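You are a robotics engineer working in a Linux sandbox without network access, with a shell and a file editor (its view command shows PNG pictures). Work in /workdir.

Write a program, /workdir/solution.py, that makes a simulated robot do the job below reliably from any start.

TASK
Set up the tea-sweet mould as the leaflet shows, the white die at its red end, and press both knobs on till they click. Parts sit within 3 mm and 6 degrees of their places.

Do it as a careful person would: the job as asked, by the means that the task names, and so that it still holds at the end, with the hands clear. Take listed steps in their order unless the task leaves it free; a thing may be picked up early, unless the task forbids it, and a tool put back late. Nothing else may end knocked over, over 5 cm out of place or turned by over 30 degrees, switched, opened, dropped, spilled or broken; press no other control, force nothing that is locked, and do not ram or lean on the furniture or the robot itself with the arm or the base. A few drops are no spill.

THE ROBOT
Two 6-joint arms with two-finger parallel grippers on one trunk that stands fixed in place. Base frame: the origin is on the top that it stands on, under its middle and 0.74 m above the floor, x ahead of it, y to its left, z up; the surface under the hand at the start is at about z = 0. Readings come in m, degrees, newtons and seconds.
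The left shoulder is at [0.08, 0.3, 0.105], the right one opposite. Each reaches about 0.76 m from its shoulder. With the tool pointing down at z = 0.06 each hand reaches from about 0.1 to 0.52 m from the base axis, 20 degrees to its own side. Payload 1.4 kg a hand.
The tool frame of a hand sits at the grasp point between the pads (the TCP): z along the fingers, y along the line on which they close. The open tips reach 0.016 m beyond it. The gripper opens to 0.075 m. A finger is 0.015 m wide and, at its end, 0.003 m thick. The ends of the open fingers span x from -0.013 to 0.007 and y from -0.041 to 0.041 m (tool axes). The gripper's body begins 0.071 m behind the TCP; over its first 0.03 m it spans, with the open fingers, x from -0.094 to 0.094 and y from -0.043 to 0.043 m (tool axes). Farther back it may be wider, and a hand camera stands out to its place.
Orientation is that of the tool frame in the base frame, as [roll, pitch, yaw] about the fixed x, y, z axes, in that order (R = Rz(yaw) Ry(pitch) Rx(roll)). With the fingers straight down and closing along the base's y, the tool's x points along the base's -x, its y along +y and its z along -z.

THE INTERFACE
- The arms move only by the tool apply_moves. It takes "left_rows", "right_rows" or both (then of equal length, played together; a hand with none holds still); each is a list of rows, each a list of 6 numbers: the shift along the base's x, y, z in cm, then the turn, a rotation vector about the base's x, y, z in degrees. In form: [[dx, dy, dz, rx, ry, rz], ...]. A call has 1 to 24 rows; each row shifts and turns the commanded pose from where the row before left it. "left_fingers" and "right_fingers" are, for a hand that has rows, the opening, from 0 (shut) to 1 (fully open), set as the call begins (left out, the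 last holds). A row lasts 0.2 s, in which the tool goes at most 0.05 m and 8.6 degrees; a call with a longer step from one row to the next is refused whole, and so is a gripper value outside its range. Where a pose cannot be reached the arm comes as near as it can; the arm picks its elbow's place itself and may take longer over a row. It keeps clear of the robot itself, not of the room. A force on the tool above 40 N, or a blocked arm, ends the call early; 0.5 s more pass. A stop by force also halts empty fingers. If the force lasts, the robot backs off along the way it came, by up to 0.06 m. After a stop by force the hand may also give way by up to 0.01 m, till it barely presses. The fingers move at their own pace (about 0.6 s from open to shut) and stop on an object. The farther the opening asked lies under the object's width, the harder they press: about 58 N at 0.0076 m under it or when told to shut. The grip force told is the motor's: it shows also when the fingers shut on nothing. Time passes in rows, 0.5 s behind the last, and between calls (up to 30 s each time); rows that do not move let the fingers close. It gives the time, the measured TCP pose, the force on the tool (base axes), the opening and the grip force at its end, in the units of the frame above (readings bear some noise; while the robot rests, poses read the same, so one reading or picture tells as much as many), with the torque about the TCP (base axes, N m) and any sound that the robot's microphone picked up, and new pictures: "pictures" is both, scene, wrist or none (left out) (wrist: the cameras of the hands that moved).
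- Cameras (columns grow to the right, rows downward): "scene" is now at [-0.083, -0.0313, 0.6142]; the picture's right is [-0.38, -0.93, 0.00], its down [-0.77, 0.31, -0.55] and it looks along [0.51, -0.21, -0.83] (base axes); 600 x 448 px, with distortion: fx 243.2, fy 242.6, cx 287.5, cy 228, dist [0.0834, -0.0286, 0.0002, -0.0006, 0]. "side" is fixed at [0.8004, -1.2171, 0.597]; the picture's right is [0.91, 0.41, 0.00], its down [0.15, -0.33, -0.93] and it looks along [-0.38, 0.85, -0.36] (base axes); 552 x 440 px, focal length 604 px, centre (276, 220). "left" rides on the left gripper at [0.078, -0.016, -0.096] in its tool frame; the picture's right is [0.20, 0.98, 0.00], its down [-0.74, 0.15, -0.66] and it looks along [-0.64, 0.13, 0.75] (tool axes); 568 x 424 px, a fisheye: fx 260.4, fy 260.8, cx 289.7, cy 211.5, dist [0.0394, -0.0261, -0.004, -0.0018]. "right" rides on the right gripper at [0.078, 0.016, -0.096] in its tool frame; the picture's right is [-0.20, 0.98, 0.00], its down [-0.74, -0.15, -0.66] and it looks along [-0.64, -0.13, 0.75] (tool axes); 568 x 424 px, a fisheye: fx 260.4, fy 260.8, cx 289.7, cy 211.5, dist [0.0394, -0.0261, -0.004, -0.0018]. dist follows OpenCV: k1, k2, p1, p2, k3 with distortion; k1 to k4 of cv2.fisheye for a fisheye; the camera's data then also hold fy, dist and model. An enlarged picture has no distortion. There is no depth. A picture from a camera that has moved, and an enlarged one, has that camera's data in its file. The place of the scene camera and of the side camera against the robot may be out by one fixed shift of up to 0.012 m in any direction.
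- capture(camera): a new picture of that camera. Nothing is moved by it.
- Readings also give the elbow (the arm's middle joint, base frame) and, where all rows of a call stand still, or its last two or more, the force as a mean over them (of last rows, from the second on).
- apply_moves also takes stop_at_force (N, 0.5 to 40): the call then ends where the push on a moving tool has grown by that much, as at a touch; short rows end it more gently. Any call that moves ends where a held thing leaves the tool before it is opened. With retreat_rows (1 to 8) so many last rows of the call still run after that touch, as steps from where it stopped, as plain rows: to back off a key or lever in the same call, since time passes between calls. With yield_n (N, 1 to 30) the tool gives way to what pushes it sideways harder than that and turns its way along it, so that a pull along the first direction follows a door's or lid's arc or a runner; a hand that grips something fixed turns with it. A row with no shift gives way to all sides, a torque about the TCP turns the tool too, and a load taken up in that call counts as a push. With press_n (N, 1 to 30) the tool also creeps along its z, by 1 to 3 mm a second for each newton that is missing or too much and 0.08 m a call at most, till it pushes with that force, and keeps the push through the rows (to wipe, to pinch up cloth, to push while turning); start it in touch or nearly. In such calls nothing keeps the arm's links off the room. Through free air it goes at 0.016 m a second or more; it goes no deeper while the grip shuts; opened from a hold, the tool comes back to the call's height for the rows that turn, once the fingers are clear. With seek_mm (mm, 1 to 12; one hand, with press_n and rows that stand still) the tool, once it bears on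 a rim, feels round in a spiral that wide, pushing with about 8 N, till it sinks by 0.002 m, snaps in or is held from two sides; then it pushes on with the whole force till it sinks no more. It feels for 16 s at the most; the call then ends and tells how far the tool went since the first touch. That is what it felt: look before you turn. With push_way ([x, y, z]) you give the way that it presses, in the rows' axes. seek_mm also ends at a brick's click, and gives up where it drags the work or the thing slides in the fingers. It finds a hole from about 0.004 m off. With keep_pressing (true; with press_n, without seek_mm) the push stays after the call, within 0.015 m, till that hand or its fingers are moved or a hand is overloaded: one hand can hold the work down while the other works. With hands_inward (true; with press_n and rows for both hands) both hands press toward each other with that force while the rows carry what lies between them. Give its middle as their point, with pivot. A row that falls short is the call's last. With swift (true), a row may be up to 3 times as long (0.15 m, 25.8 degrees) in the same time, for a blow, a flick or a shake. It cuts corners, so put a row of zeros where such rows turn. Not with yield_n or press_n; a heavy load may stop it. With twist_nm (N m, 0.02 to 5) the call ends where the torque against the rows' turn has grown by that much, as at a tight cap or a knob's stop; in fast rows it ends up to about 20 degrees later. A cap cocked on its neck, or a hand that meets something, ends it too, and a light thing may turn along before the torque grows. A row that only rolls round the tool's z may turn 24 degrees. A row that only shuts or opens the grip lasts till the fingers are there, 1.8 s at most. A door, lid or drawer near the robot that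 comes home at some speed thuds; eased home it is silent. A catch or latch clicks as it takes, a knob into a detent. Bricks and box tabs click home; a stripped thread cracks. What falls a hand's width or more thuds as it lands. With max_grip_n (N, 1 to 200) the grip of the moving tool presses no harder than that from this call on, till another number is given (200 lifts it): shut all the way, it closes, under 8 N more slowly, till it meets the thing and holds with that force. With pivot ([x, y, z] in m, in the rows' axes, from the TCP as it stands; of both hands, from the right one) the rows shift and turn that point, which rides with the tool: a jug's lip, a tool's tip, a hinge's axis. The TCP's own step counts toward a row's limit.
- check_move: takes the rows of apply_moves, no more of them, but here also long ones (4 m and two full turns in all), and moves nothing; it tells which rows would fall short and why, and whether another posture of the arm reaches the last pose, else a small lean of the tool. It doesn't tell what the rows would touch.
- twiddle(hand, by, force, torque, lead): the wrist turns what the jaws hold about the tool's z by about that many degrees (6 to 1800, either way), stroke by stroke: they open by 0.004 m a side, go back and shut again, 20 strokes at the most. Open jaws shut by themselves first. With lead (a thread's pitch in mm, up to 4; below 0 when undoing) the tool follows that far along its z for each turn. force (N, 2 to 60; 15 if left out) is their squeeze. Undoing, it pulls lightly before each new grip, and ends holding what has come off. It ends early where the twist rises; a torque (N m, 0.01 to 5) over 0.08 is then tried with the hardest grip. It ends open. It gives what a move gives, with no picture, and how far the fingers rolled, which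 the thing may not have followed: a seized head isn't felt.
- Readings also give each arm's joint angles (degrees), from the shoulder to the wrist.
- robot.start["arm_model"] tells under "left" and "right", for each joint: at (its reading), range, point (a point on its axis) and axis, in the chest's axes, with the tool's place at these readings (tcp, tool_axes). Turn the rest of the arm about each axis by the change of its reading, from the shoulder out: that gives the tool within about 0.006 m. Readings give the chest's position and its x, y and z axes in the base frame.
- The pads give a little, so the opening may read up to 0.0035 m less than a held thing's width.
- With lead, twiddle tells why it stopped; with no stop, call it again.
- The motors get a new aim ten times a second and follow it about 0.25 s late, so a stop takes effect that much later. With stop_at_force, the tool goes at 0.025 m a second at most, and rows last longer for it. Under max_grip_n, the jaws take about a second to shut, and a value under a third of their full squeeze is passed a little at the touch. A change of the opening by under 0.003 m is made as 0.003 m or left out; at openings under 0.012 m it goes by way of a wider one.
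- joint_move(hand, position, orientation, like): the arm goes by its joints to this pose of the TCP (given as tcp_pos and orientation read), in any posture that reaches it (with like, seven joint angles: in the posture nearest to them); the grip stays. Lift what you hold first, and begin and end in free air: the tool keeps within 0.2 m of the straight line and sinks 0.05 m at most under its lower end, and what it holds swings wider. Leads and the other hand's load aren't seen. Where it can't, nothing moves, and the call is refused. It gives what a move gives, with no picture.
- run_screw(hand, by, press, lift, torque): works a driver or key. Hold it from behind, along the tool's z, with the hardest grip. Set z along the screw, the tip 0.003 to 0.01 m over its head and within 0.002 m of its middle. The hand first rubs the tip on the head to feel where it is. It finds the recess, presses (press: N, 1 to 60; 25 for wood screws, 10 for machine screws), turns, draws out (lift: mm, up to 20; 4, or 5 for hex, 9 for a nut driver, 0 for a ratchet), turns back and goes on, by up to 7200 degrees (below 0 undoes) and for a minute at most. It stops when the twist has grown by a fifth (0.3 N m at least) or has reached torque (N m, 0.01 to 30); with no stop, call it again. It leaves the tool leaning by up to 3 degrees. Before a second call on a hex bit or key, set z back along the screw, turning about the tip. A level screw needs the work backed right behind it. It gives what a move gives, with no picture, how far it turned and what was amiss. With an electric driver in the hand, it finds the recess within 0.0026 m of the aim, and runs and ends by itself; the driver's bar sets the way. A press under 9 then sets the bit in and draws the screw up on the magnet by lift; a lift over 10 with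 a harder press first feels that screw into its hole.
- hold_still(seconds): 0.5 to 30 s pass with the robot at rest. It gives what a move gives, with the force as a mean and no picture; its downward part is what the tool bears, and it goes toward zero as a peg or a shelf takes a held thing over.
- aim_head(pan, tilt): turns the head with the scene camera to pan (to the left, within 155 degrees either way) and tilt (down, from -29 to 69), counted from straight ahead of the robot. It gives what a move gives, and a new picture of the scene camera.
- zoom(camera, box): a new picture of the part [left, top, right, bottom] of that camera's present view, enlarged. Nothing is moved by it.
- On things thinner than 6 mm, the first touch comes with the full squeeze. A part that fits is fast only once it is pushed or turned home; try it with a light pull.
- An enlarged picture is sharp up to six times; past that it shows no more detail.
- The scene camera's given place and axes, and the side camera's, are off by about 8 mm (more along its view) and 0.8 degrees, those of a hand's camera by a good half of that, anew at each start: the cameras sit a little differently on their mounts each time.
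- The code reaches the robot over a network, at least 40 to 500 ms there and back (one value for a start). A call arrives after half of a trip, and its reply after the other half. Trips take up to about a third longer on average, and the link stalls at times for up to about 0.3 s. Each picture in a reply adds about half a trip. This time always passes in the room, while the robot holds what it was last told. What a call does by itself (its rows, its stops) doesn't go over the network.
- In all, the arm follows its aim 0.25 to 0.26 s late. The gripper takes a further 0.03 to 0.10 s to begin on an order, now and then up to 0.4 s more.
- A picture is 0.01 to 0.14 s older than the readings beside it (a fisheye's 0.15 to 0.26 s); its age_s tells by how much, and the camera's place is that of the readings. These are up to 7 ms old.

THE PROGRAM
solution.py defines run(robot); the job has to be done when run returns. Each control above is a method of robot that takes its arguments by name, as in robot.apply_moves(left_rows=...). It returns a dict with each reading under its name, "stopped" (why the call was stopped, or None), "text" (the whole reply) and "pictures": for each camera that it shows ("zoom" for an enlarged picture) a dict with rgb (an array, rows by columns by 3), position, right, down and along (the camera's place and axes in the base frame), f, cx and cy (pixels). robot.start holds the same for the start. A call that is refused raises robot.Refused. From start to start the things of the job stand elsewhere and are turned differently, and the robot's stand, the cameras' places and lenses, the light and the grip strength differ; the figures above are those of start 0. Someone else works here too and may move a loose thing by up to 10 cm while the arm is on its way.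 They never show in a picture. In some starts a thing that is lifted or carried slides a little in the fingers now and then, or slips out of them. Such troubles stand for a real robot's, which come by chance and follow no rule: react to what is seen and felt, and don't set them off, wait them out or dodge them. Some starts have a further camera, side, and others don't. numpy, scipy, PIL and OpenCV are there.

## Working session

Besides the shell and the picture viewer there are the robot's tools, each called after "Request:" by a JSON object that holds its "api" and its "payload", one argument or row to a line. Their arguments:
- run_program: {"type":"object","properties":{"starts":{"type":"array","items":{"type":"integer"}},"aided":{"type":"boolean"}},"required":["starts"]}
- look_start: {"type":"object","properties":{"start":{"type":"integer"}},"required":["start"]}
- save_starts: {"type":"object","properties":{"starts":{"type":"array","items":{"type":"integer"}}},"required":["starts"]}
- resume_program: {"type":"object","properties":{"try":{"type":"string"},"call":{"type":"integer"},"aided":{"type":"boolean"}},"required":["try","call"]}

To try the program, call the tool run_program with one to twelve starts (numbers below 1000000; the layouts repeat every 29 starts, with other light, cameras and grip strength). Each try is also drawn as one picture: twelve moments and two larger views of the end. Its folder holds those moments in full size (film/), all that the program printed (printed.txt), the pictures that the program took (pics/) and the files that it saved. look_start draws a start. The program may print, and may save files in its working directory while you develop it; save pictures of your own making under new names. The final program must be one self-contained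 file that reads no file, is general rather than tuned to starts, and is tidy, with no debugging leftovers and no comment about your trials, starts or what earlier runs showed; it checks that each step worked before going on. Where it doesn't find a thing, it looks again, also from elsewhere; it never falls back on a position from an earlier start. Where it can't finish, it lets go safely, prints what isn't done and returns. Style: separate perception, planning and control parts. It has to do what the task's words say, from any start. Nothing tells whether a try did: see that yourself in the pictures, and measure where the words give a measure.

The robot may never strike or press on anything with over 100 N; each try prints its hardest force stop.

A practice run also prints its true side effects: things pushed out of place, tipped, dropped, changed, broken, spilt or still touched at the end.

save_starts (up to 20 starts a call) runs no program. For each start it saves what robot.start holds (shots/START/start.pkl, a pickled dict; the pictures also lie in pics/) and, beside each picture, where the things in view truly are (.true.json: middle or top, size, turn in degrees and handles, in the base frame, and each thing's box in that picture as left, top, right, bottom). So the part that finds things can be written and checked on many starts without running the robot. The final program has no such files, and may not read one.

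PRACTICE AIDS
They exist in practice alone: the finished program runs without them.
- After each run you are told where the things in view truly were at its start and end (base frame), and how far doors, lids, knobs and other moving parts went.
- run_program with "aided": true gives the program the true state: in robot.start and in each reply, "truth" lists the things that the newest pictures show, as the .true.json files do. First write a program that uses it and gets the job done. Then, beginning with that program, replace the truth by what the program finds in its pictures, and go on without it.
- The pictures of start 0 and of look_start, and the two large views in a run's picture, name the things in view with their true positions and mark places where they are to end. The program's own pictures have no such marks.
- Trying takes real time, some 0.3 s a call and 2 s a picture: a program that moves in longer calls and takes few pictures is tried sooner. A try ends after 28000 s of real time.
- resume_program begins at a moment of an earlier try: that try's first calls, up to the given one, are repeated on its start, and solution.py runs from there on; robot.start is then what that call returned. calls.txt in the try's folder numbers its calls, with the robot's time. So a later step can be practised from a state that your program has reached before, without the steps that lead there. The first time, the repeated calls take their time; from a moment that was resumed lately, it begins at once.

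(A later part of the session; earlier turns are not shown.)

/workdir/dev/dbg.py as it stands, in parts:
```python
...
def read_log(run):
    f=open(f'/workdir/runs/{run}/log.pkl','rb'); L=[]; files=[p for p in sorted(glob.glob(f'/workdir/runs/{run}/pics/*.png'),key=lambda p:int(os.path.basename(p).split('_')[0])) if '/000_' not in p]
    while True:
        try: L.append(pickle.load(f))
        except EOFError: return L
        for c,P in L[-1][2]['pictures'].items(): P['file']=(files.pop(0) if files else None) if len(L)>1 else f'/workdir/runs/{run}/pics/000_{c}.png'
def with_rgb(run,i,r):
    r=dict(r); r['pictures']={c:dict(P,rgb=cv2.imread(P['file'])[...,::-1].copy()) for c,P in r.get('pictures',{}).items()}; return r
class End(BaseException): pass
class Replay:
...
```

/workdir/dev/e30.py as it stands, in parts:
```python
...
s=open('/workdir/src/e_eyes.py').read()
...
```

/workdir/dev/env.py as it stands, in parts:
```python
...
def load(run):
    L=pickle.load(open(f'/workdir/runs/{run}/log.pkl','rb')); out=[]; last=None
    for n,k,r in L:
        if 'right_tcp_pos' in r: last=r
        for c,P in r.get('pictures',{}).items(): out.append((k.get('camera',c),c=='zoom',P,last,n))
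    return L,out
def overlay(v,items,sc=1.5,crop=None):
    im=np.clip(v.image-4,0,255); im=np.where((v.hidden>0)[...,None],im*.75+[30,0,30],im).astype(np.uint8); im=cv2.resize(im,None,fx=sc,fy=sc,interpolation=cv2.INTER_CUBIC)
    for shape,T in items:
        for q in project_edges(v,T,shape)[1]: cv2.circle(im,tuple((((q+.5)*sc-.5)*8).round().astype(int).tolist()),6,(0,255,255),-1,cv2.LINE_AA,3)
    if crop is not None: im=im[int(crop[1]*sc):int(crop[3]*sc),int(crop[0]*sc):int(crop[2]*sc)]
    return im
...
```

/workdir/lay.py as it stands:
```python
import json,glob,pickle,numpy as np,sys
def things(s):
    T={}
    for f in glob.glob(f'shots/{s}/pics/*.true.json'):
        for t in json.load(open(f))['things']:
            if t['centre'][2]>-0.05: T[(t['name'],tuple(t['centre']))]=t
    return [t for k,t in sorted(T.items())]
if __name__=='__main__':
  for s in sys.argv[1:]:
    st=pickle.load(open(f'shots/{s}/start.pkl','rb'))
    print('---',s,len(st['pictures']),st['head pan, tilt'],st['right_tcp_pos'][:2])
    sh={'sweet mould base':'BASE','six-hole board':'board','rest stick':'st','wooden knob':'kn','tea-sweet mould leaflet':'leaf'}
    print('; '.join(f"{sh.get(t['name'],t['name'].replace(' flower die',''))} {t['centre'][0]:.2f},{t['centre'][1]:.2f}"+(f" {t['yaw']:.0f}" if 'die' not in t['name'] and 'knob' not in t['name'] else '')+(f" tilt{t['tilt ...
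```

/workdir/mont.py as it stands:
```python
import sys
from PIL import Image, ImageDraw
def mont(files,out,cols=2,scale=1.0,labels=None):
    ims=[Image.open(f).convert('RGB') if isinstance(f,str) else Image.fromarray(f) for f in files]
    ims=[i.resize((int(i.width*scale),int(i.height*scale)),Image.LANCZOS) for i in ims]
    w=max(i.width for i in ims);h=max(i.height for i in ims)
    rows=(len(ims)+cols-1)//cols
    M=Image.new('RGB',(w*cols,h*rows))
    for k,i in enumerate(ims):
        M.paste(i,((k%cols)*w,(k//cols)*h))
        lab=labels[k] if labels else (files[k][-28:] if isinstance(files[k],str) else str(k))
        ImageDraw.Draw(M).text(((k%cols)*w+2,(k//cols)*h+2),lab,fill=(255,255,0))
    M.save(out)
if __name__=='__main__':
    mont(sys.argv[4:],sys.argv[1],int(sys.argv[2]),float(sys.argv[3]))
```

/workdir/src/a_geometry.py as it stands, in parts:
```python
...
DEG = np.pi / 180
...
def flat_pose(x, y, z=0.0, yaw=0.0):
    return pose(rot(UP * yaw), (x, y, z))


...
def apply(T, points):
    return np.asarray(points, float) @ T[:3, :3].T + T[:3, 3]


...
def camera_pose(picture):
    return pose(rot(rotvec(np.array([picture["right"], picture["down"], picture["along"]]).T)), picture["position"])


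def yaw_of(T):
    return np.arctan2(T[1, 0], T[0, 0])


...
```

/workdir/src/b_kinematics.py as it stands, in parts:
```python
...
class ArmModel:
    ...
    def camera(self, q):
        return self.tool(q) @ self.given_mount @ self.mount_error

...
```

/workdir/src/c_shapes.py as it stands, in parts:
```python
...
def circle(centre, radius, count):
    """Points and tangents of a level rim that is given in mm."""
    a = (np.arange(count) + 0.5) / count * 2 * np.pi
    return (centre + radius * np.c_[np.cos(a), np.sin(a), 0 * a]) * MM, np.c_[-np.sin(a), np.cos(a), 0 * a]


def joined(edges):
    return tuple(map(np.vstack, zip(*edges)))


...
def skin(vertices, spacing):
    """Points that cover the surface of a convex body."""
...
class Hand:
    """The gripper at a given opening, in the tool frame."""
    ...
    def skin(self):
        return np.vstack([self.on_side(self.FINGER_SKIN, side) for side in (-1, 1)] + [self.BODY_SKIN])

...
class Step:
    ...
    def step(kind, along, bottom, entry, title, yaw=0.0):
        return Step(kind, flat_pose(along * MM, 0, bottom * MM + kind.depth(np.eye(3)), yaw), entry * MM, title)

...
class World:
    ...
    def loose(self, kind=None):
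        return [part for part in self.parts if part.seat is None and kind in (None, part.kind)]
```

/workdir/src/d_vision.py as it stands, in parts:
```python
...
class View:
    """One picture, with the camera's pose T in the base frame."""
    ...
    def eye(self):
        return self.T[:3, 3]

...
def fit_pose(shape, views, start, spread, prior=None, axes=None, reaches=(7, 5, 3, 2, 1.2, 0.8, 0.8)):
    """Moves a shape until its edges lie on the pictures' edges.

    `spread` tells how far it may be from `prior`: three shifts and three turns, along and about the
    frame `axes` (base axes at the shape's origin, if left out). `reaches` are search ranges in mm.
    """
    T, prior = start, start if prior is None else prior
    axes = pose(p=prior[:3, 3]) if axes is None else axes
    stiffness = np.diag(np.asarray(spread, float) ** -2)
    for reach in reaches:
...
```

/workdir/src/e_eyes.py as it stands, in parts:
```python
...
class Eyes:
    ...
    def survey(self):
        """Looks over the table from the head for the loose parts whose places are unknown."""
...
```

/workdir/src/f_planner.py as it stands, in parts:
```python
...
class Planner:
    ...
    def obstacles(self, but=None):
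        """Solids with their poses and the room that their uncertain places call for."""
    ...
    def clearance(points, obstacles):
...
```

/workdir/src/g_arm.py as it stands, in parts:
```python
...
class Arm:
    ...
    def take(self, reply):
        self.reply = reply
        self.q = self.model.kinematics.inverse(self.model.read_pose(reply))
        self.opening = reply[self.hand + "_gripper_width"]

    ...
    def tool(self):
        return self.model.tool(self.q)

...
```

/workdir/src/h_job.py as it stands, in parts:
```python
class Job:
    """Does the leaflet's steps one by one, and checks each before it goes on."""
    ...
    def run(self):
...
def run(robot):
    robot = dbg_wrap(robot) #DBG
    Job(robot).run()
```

View /workdir/runs/015_start119/film.png

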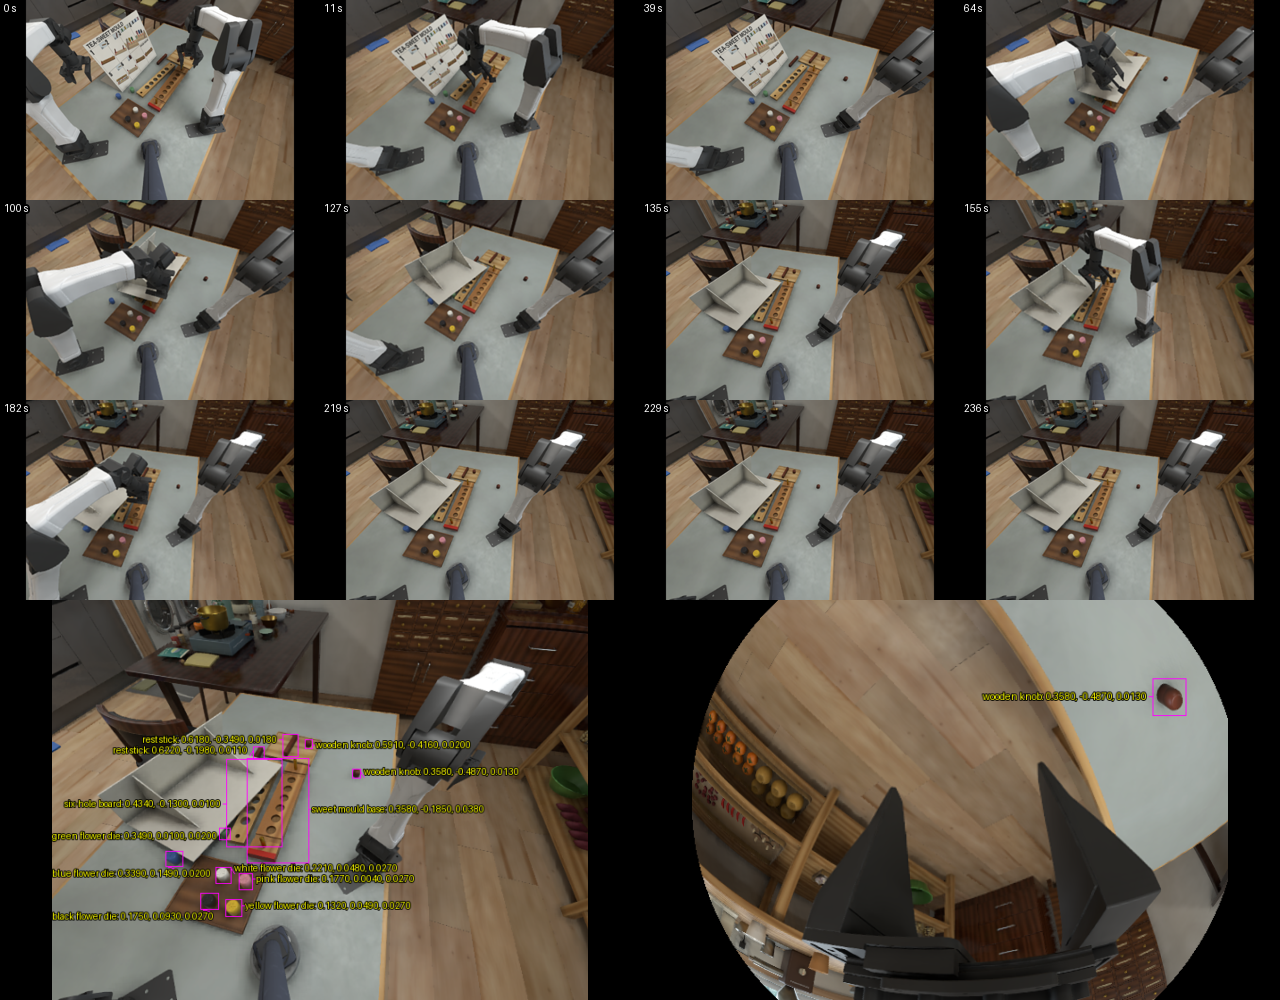

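```bash
cd /workdir && cat > dev/x3.py <<'EOF'
exec(open('/workdir/dev/env.py').read())
import shutil; shutil.rmtree('/workdir/v/dbg',ignore_errors=True)
old=Planner.route
def route(self,arm,goal):
    path=old(self,arm,goal); sk=Hand(arm.opening).skin(); ob=self.obstacles()
    print('route',arm.hand,np.degrees(goal).round(),len(path),np.array([self.clearance(apply(arm.model.tool(q),sk),ob)*1000 for q in path]).round().astype(int).tolist())
    print('  leaflet',self.world.leaflet[:2,3],yaw_of(self.world.leaflet)/DEG, 'goal',arm.model.tool(goal)[:3,3])
    if arm.hand=='left': raise End()
    return path
Planner.route=route
try: run(Replay(sys.argv[1]))
except End: pass
EOF
python dev/x3.py 015_start119 | tail -4 | cut -c1-300; python mont.py v/a.png 2 1 runs/015_start119/dbg/004_fixtures.jpg runs/015_start119/dbg/031_calibration.jpg
```

```text
[28 0s] finds black die: [(0.78, 188.0, 95.0, 26.0, 1), (0.51, 89.0, 220.0, 14.0, 0), (0.5, 43.0, -16.0, 14.0, 0)]
[28 0s] survey:
route left [ 64.  39.  48.  68.  92. -70.] 26 [50, 50, 50, 50, 50, 50, 50, 50, 50, 50, 50, 50, 50, 50, 50, 50, 50, 50, 50, 50, 50, 50, 50, 50, 50, 50]
  leaflet [ 0.9  -0.72] -135.44031551898811 goal [ 0.33 -0.14  0.16]
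```

View /workdir/v/a.png

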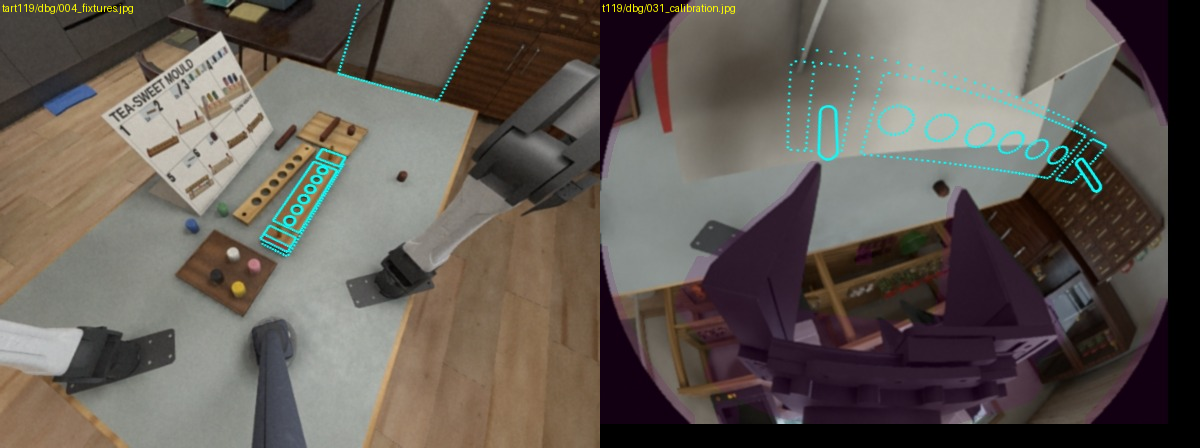

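```bash
cd /workdir && cat > dev/st.py <<'EOF'
"""job_at(run, n): the Job as it was at the last checkpoint up to call n."""
exec(open('/workdir/dev/env.py').read())
import os
from lay import things
class Fake:
    def __init__(s,st): s.start=st
def job_at(run,n=10**6):
    L=read_log(run); j=Job(Fake(L[0][2])); n=max(k for k in (int(f[:-4]) for f in os.listdir(f'runs/{run}/state')) if k<=n)
    st=pickle.load(open(f'runs/{run}/state/{n}.pkl','rb')); w=j.world; w.mould,w.leaflet=st['mould'],st['leaflet']; j.eyes.__dict__.update(st['eyes'])
    for p,(T,seat) in zip(w.parts,st['parts']): p.T,p.seat=T,seat
    last=[r for _,_,r in L[:n+1] if 'right_tcp_pos' in r][-1]
    for a,d in zip(j.arms,st['arms']): a.model.__dict__.update(d['model']); a.__dict__.update(d['rest']); a.take(last)
    return j,j.steps[len(j.steps)-st['left']:],L
EOF
cat > dev/x4.py <<'EOF'
exec(open('/workdir/dev/st.py').read())
for run in sys.argv[1:]:
    j,left,L=job_at(run); step=left[0]; w=j.world
    tl=[t for t in things(int(run.split('start')[1])%29) if 'leaflet' in t['name']]
    print(run,step.title,'leaflet',apply(w.leaflet,(0,.0965,0))*1000,round(yaw_of(w.leaflet)/DEG),'true',[(t['centre'],t['yaw']) for t in tl],'mould',w.mould[:2,3]*1000,'feet',[a.model.foot*1000 for a in j.arms])
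    for p in w.loose(step.kind): print('  ',None if p.T is None else (p.T[:3,3]*1000,round(yaw_of(p.T)/DEG),p.T[2,2]))
EOF
python dev/x4.py 015_start{117,123,135,138,124}; for s in 117 123 135 138; do grep -B3 -m1 MISHAP runs/015_start$s/dbg.txt | cut -c1-200; done; python mont.py v/a.png 2 1 runs/015_start{117,123,135,138}/dbg/004_fixtures.jpg
```

```text
015_start117 green die leaflet [ 601.76 -173.06    0.  ] -97 true [([0.6, -0.175, 0.133], -97.0)] mould [ 294.4  -139.41] feet [array([  57.31, -299.29,   -0.  ]), array([ 59.84, 294.6 ,  -0.  ])]
   (array([490.6 , 106.19,  13.96]), 107, 6.123233995736765e-17)
015_start123 green die leaflet [ 611.89 -146.2     0.  ] -91 true [] mould [ 271.59 -123.93] feet [array([  62.17, -298.69,   -0.  ]), array([ 62.03, 294.76,  -0.  ])]
   (array([444.1 ,  -6.01,  13.98]), 98, 6.123233995736766e-17)
015_start135 rest stick at the plain end leaflet [ 618.72 -195.02    0.  ] -86 true [] mould [ 311.46 -177.41] feet [array([  52.77, -300.29,    0.  ]), array([ 82.66, 305.73,  -0.  ])]
   None
015_start138 pink die leaflet [ 607.85 -124.6     0.  ] -90 true [] mould [ 284.24 -126.96] feet [array([  64.51, -298.79,   -0.  ]), array([ 39.21, 294.91,  -0.  ])]
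   (array([67.15, 39.43, 18.79]), 2, 1.0)
015_start124 rest stick at the plain end leaflet [ 585.53 -194.99    0.  ] -99 true [] mould [ 279.55 -194.01] feet [array([  59.05, -299.47,   -0.  ]), array([ 51.43, 301.81,  -0.  ])]
   None
[141 272s] lowered: -3.0 [ 1.32  0.09 -0.27  0.04 -0.46 -0.19] [4.4, -4.2, 1.6]
[146 279s] check yellow die: (142, 152) (488, 594) [ 0.82 -0.17  0.64  0.25  0.4  -0.05] [0.82]
[146 279s] checkpoint: 7
[146 279s] MISHAP: Mishap('no hand can take the green die')
[148 301s] lowered: -3.0 [ 0.37  0.67 -0.19  0.11 -0.34  0.16] [0.3, -0.3, 1.0]
[153 308s] check yellow die: (143, 152) (374, 418) [-0.37  0.13  0.47 -0.01  0.25 -0.03] [0.77]
[153 308s] checkpoint: 7
[153 308s] MISHAP: Mishap('no hand can take the green die')
[126 271s] plan stick: right 2.97 [-106.4    23.59   97.12   45.35   84.45  -17.64] tilt 20.0 0.0 [-48.42   0.    15.93] None
[129 278s] track stick: 0.05 [(0.66, 152), (0.49, 162)]
[130 278s] look stick: 0.55 [-103.77 -886.1    18.  ] [ -44.04 -146.57    0.02] 1.0
[130 278s] MISHAP: Mishap('no hand can take the stick')
[177 408s] checkpoint: 6
[177 408s] plan pink die: left 6.35 [ 62.07  -4.15 134.29  46.96  43.36 -82.98] tilt 45.0 0.0 [-7.07  0.   14.41] None
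[182 420s] look pink die: 0.84 [64.33 35.66 19.97] [-2.82 -3.77  1.17] 1.0
[182 420s] MISHAP: Mishap('no hand can take the pink die')
```

View /workdir/v/a.png

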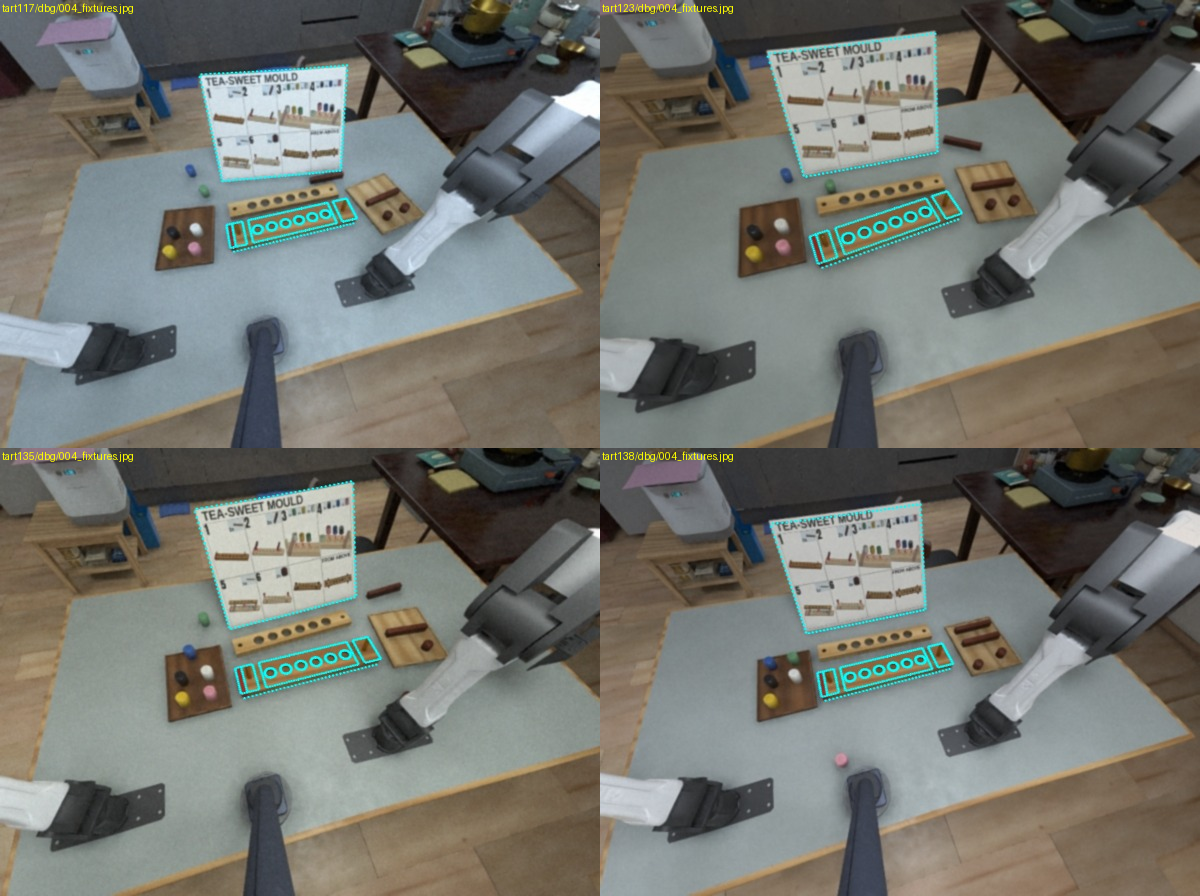

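```bash
cd /workdir && for s in 117 123 135 124; do grep -m9 "finds" runs/015_start$s/dbg.txt | grep "stick\|green\|knob" | cut -c1-200; done; python - <<'EOF'
import cv2,glob,numpy as np
ims=[]
for s,cells in ((135,(3,)),(124,(3,)),(117,(5,4)),):
    im=cv2.imread(sorted(glob.glob(f'runs/015_start{s}/dbg/*survey.jpg'))[0]); H=im.shape[0]//2
    for c in cells: ims.append(cv2.resize(im[c//3*H:(c//3+1)*H,c%3*600:(c%3+1)*600],(600,H))[:450])
cv2.imwrite('v/a.png',np.vstack([np.hstack(ims[:2]),np.hstack(ims[2:])]))
EOF
```

```text
[27 36s] finds stick: [(0.8, 321.0, -448.0, 18.0, 1), (0.78, 454.0, -310.0, 11.0, 1)]
[27 36s] finds knob: [(0.97, 250.0, -429.0, 20.0, 1), (0.92, 263.0, -492.0, 20.0, 1), (0.44, 638.0, -792.0, 20.0, 1)]
[27 36s] finds green die: [(0.86, 491.0, 106.0, 14.0, 0)]
[28 35s] finds stick: [(0.93, 519.0, -437.0, 11.0, 1), (0.91, 331.0, -448.0, 18.0, 1), (0.4, 267.0, -476.0, 18.0, 1)]
[28 35s] finds knob: [(0.93, 269.0, -410.0, 20.0, 1), (0.93, 263.0, -474.0, 20.0, 1), (0.56, 730.0, -571.0, 20.0, 1)]
[28 35s] finds green die: [(0.89, 444.0, -6.0, 14.0, 0)]
[28 38s] finds stick: [(0.89, 358.0, -490.0, 18.0, 1), (0.4, 285.0, -504.0, 18.0, 1)]
[28 38s] finds knob: [(0.94, 291.0, -518.0, 20.0, 1)]
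[28 38s] finds green die: [(0.91, 548.0, 74.0, 19.0, 1), (0.35, 521.0, 68.0, 19.0, 1)]
[28 38s] finds stick: [(0.86, 349.0, -483.0, 18.0, 1), (0.26, 275.0, -504.0, 15.0, 0)]
[28 38s] finds knob: [(0.93, 284.0, -516.0, 20.0, 1)]
[28 38s] finds green die: [(0.88, 584.0, 77.0, 19.0, 1), (0.3, 557.0, 71.0, 19.0, 1)]
```

View /workdir/v/a.png

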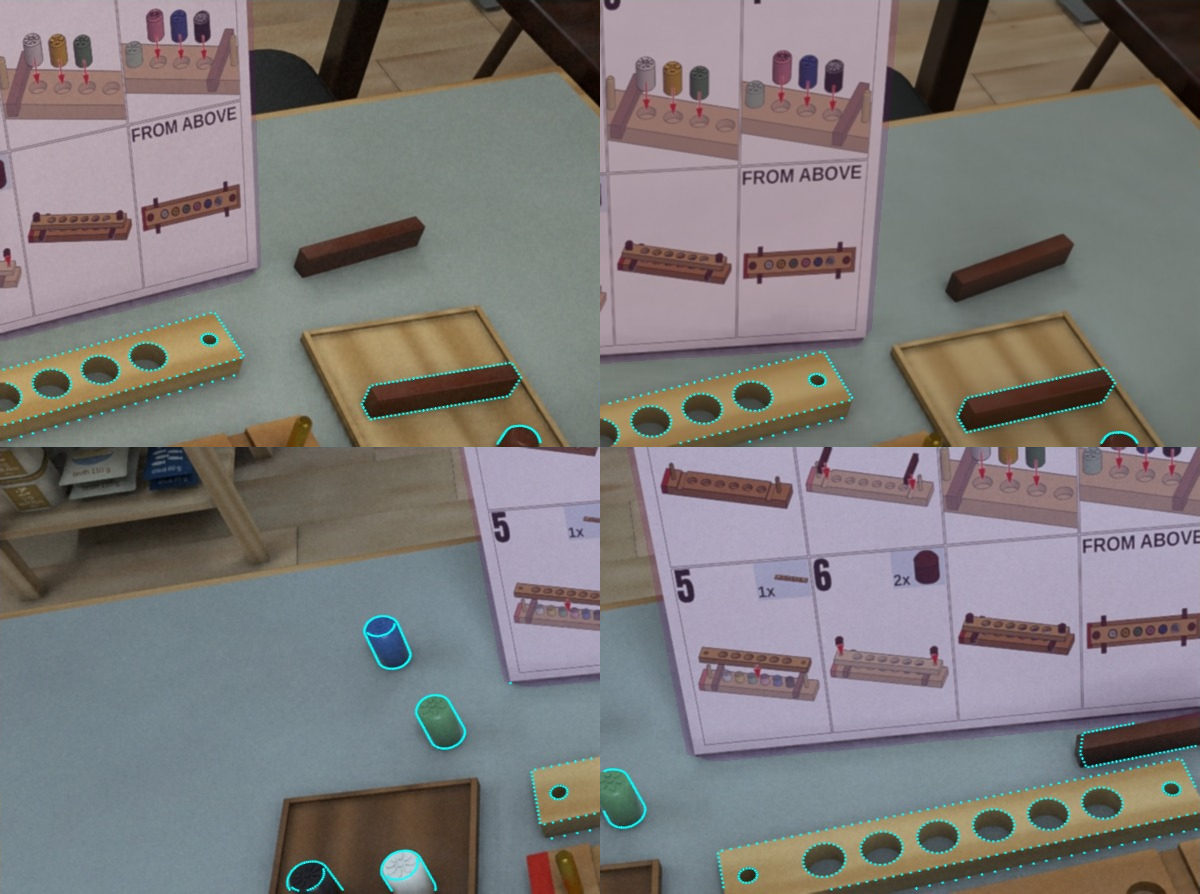

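```bash
cd /workdir && cat > dev/x5.py <<'EOF'
exec(open('/workdir/dev/st.py').read())
run='015_start138'; j,left,L=job_at(run); arm=j.arms[1]
n=181; last=[r for _,_,r in L[:n+1] if 'right_tcp_pos' in r][-1]; arm.take(last)
v=View(with_rgb(run,0,L[n][2])['pictures']['left'],arm.model.camera(arm.q))
P=with_rgb(run,0,L[4][2])['pictures']['scene']; s=View(P,camera_pose(P)@j.eyes.scene_error)
print(s.eye*1000,P['position'])
class C:
    def __init__(s,*e): s.e=joined(e)
    def edges(s,eye): return s.e
c=C(circle((-14,-5,0),45,40),circle((-14,-5,40),30,30),circle((-14,-5,150),25,30))
a=overlay(v,[(c,np.eye(4))],1.3); b=overlay(s,[(c,np.eye(4))],3.5,(190,290,330,448))
st=pickle.load(open('shots/0/start.pkl','rb'))['pictures']['side']; sd=View(st); d=overlay(sd,[(c,flat_pose(.014,.005))],2.0,(0,50,280,330))
H=560; cv2.imwrite('v/a.png',np.hstack([np.pad(i,((0,max(0,H-i.shape[0])),(0,0),(0,0)))[:H] for i in (a,b)])[...,::-1]); cv2.imwrite('v/b.png',d[...,::-1])
EOF
python dev/x5.py
```

```text
[-87.41 -24.89 604.81] [-0.08 -0.02  0.61]
```

View /workdir/v/a.png

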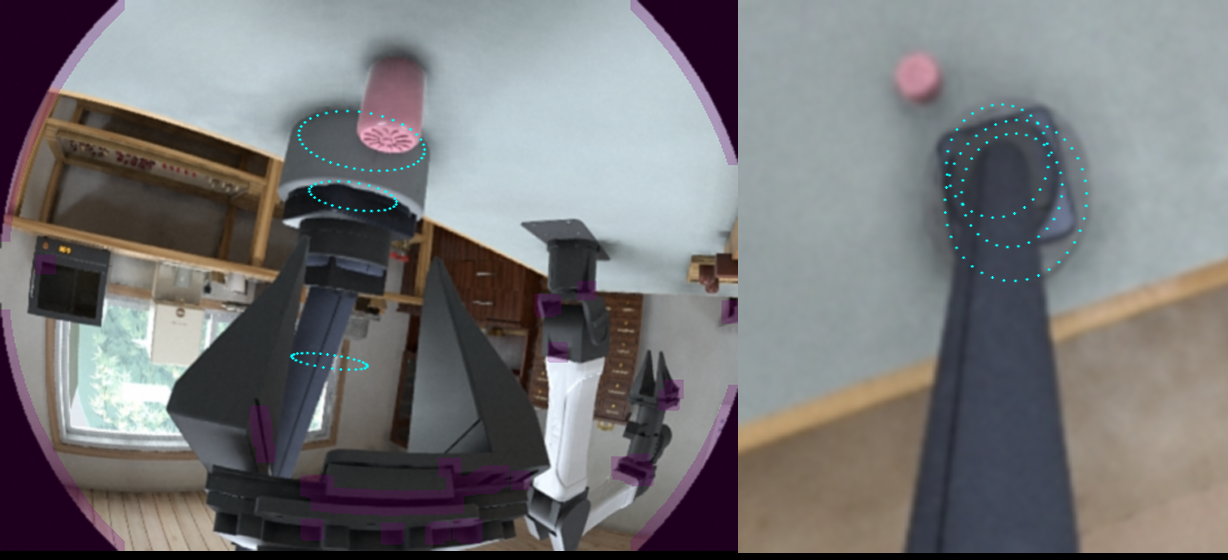

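View /workdir/v/b.png

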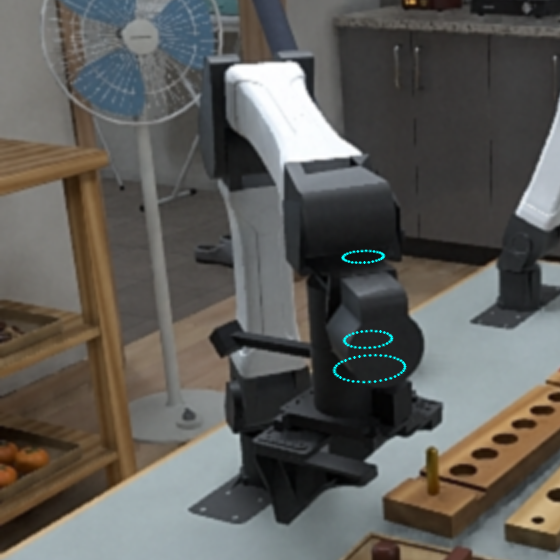

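```bash
cd /workdir; ls; wc -l src/*.py
```

```text
build.py
dev
lay.py
mont.py
pics
runs
shots
solution.py
src
src_v1
src_v2
start0
v
   96 src/a_geometry.py
   95 src/b_kinematics.py
  356 src/c_shapes.py
  264 src/d_vision.py
  380 src/e_eyes.py
  248 src/f_planner.py
  127 src/g_arm.py
  303 src/h_job.py
 1869 total
```

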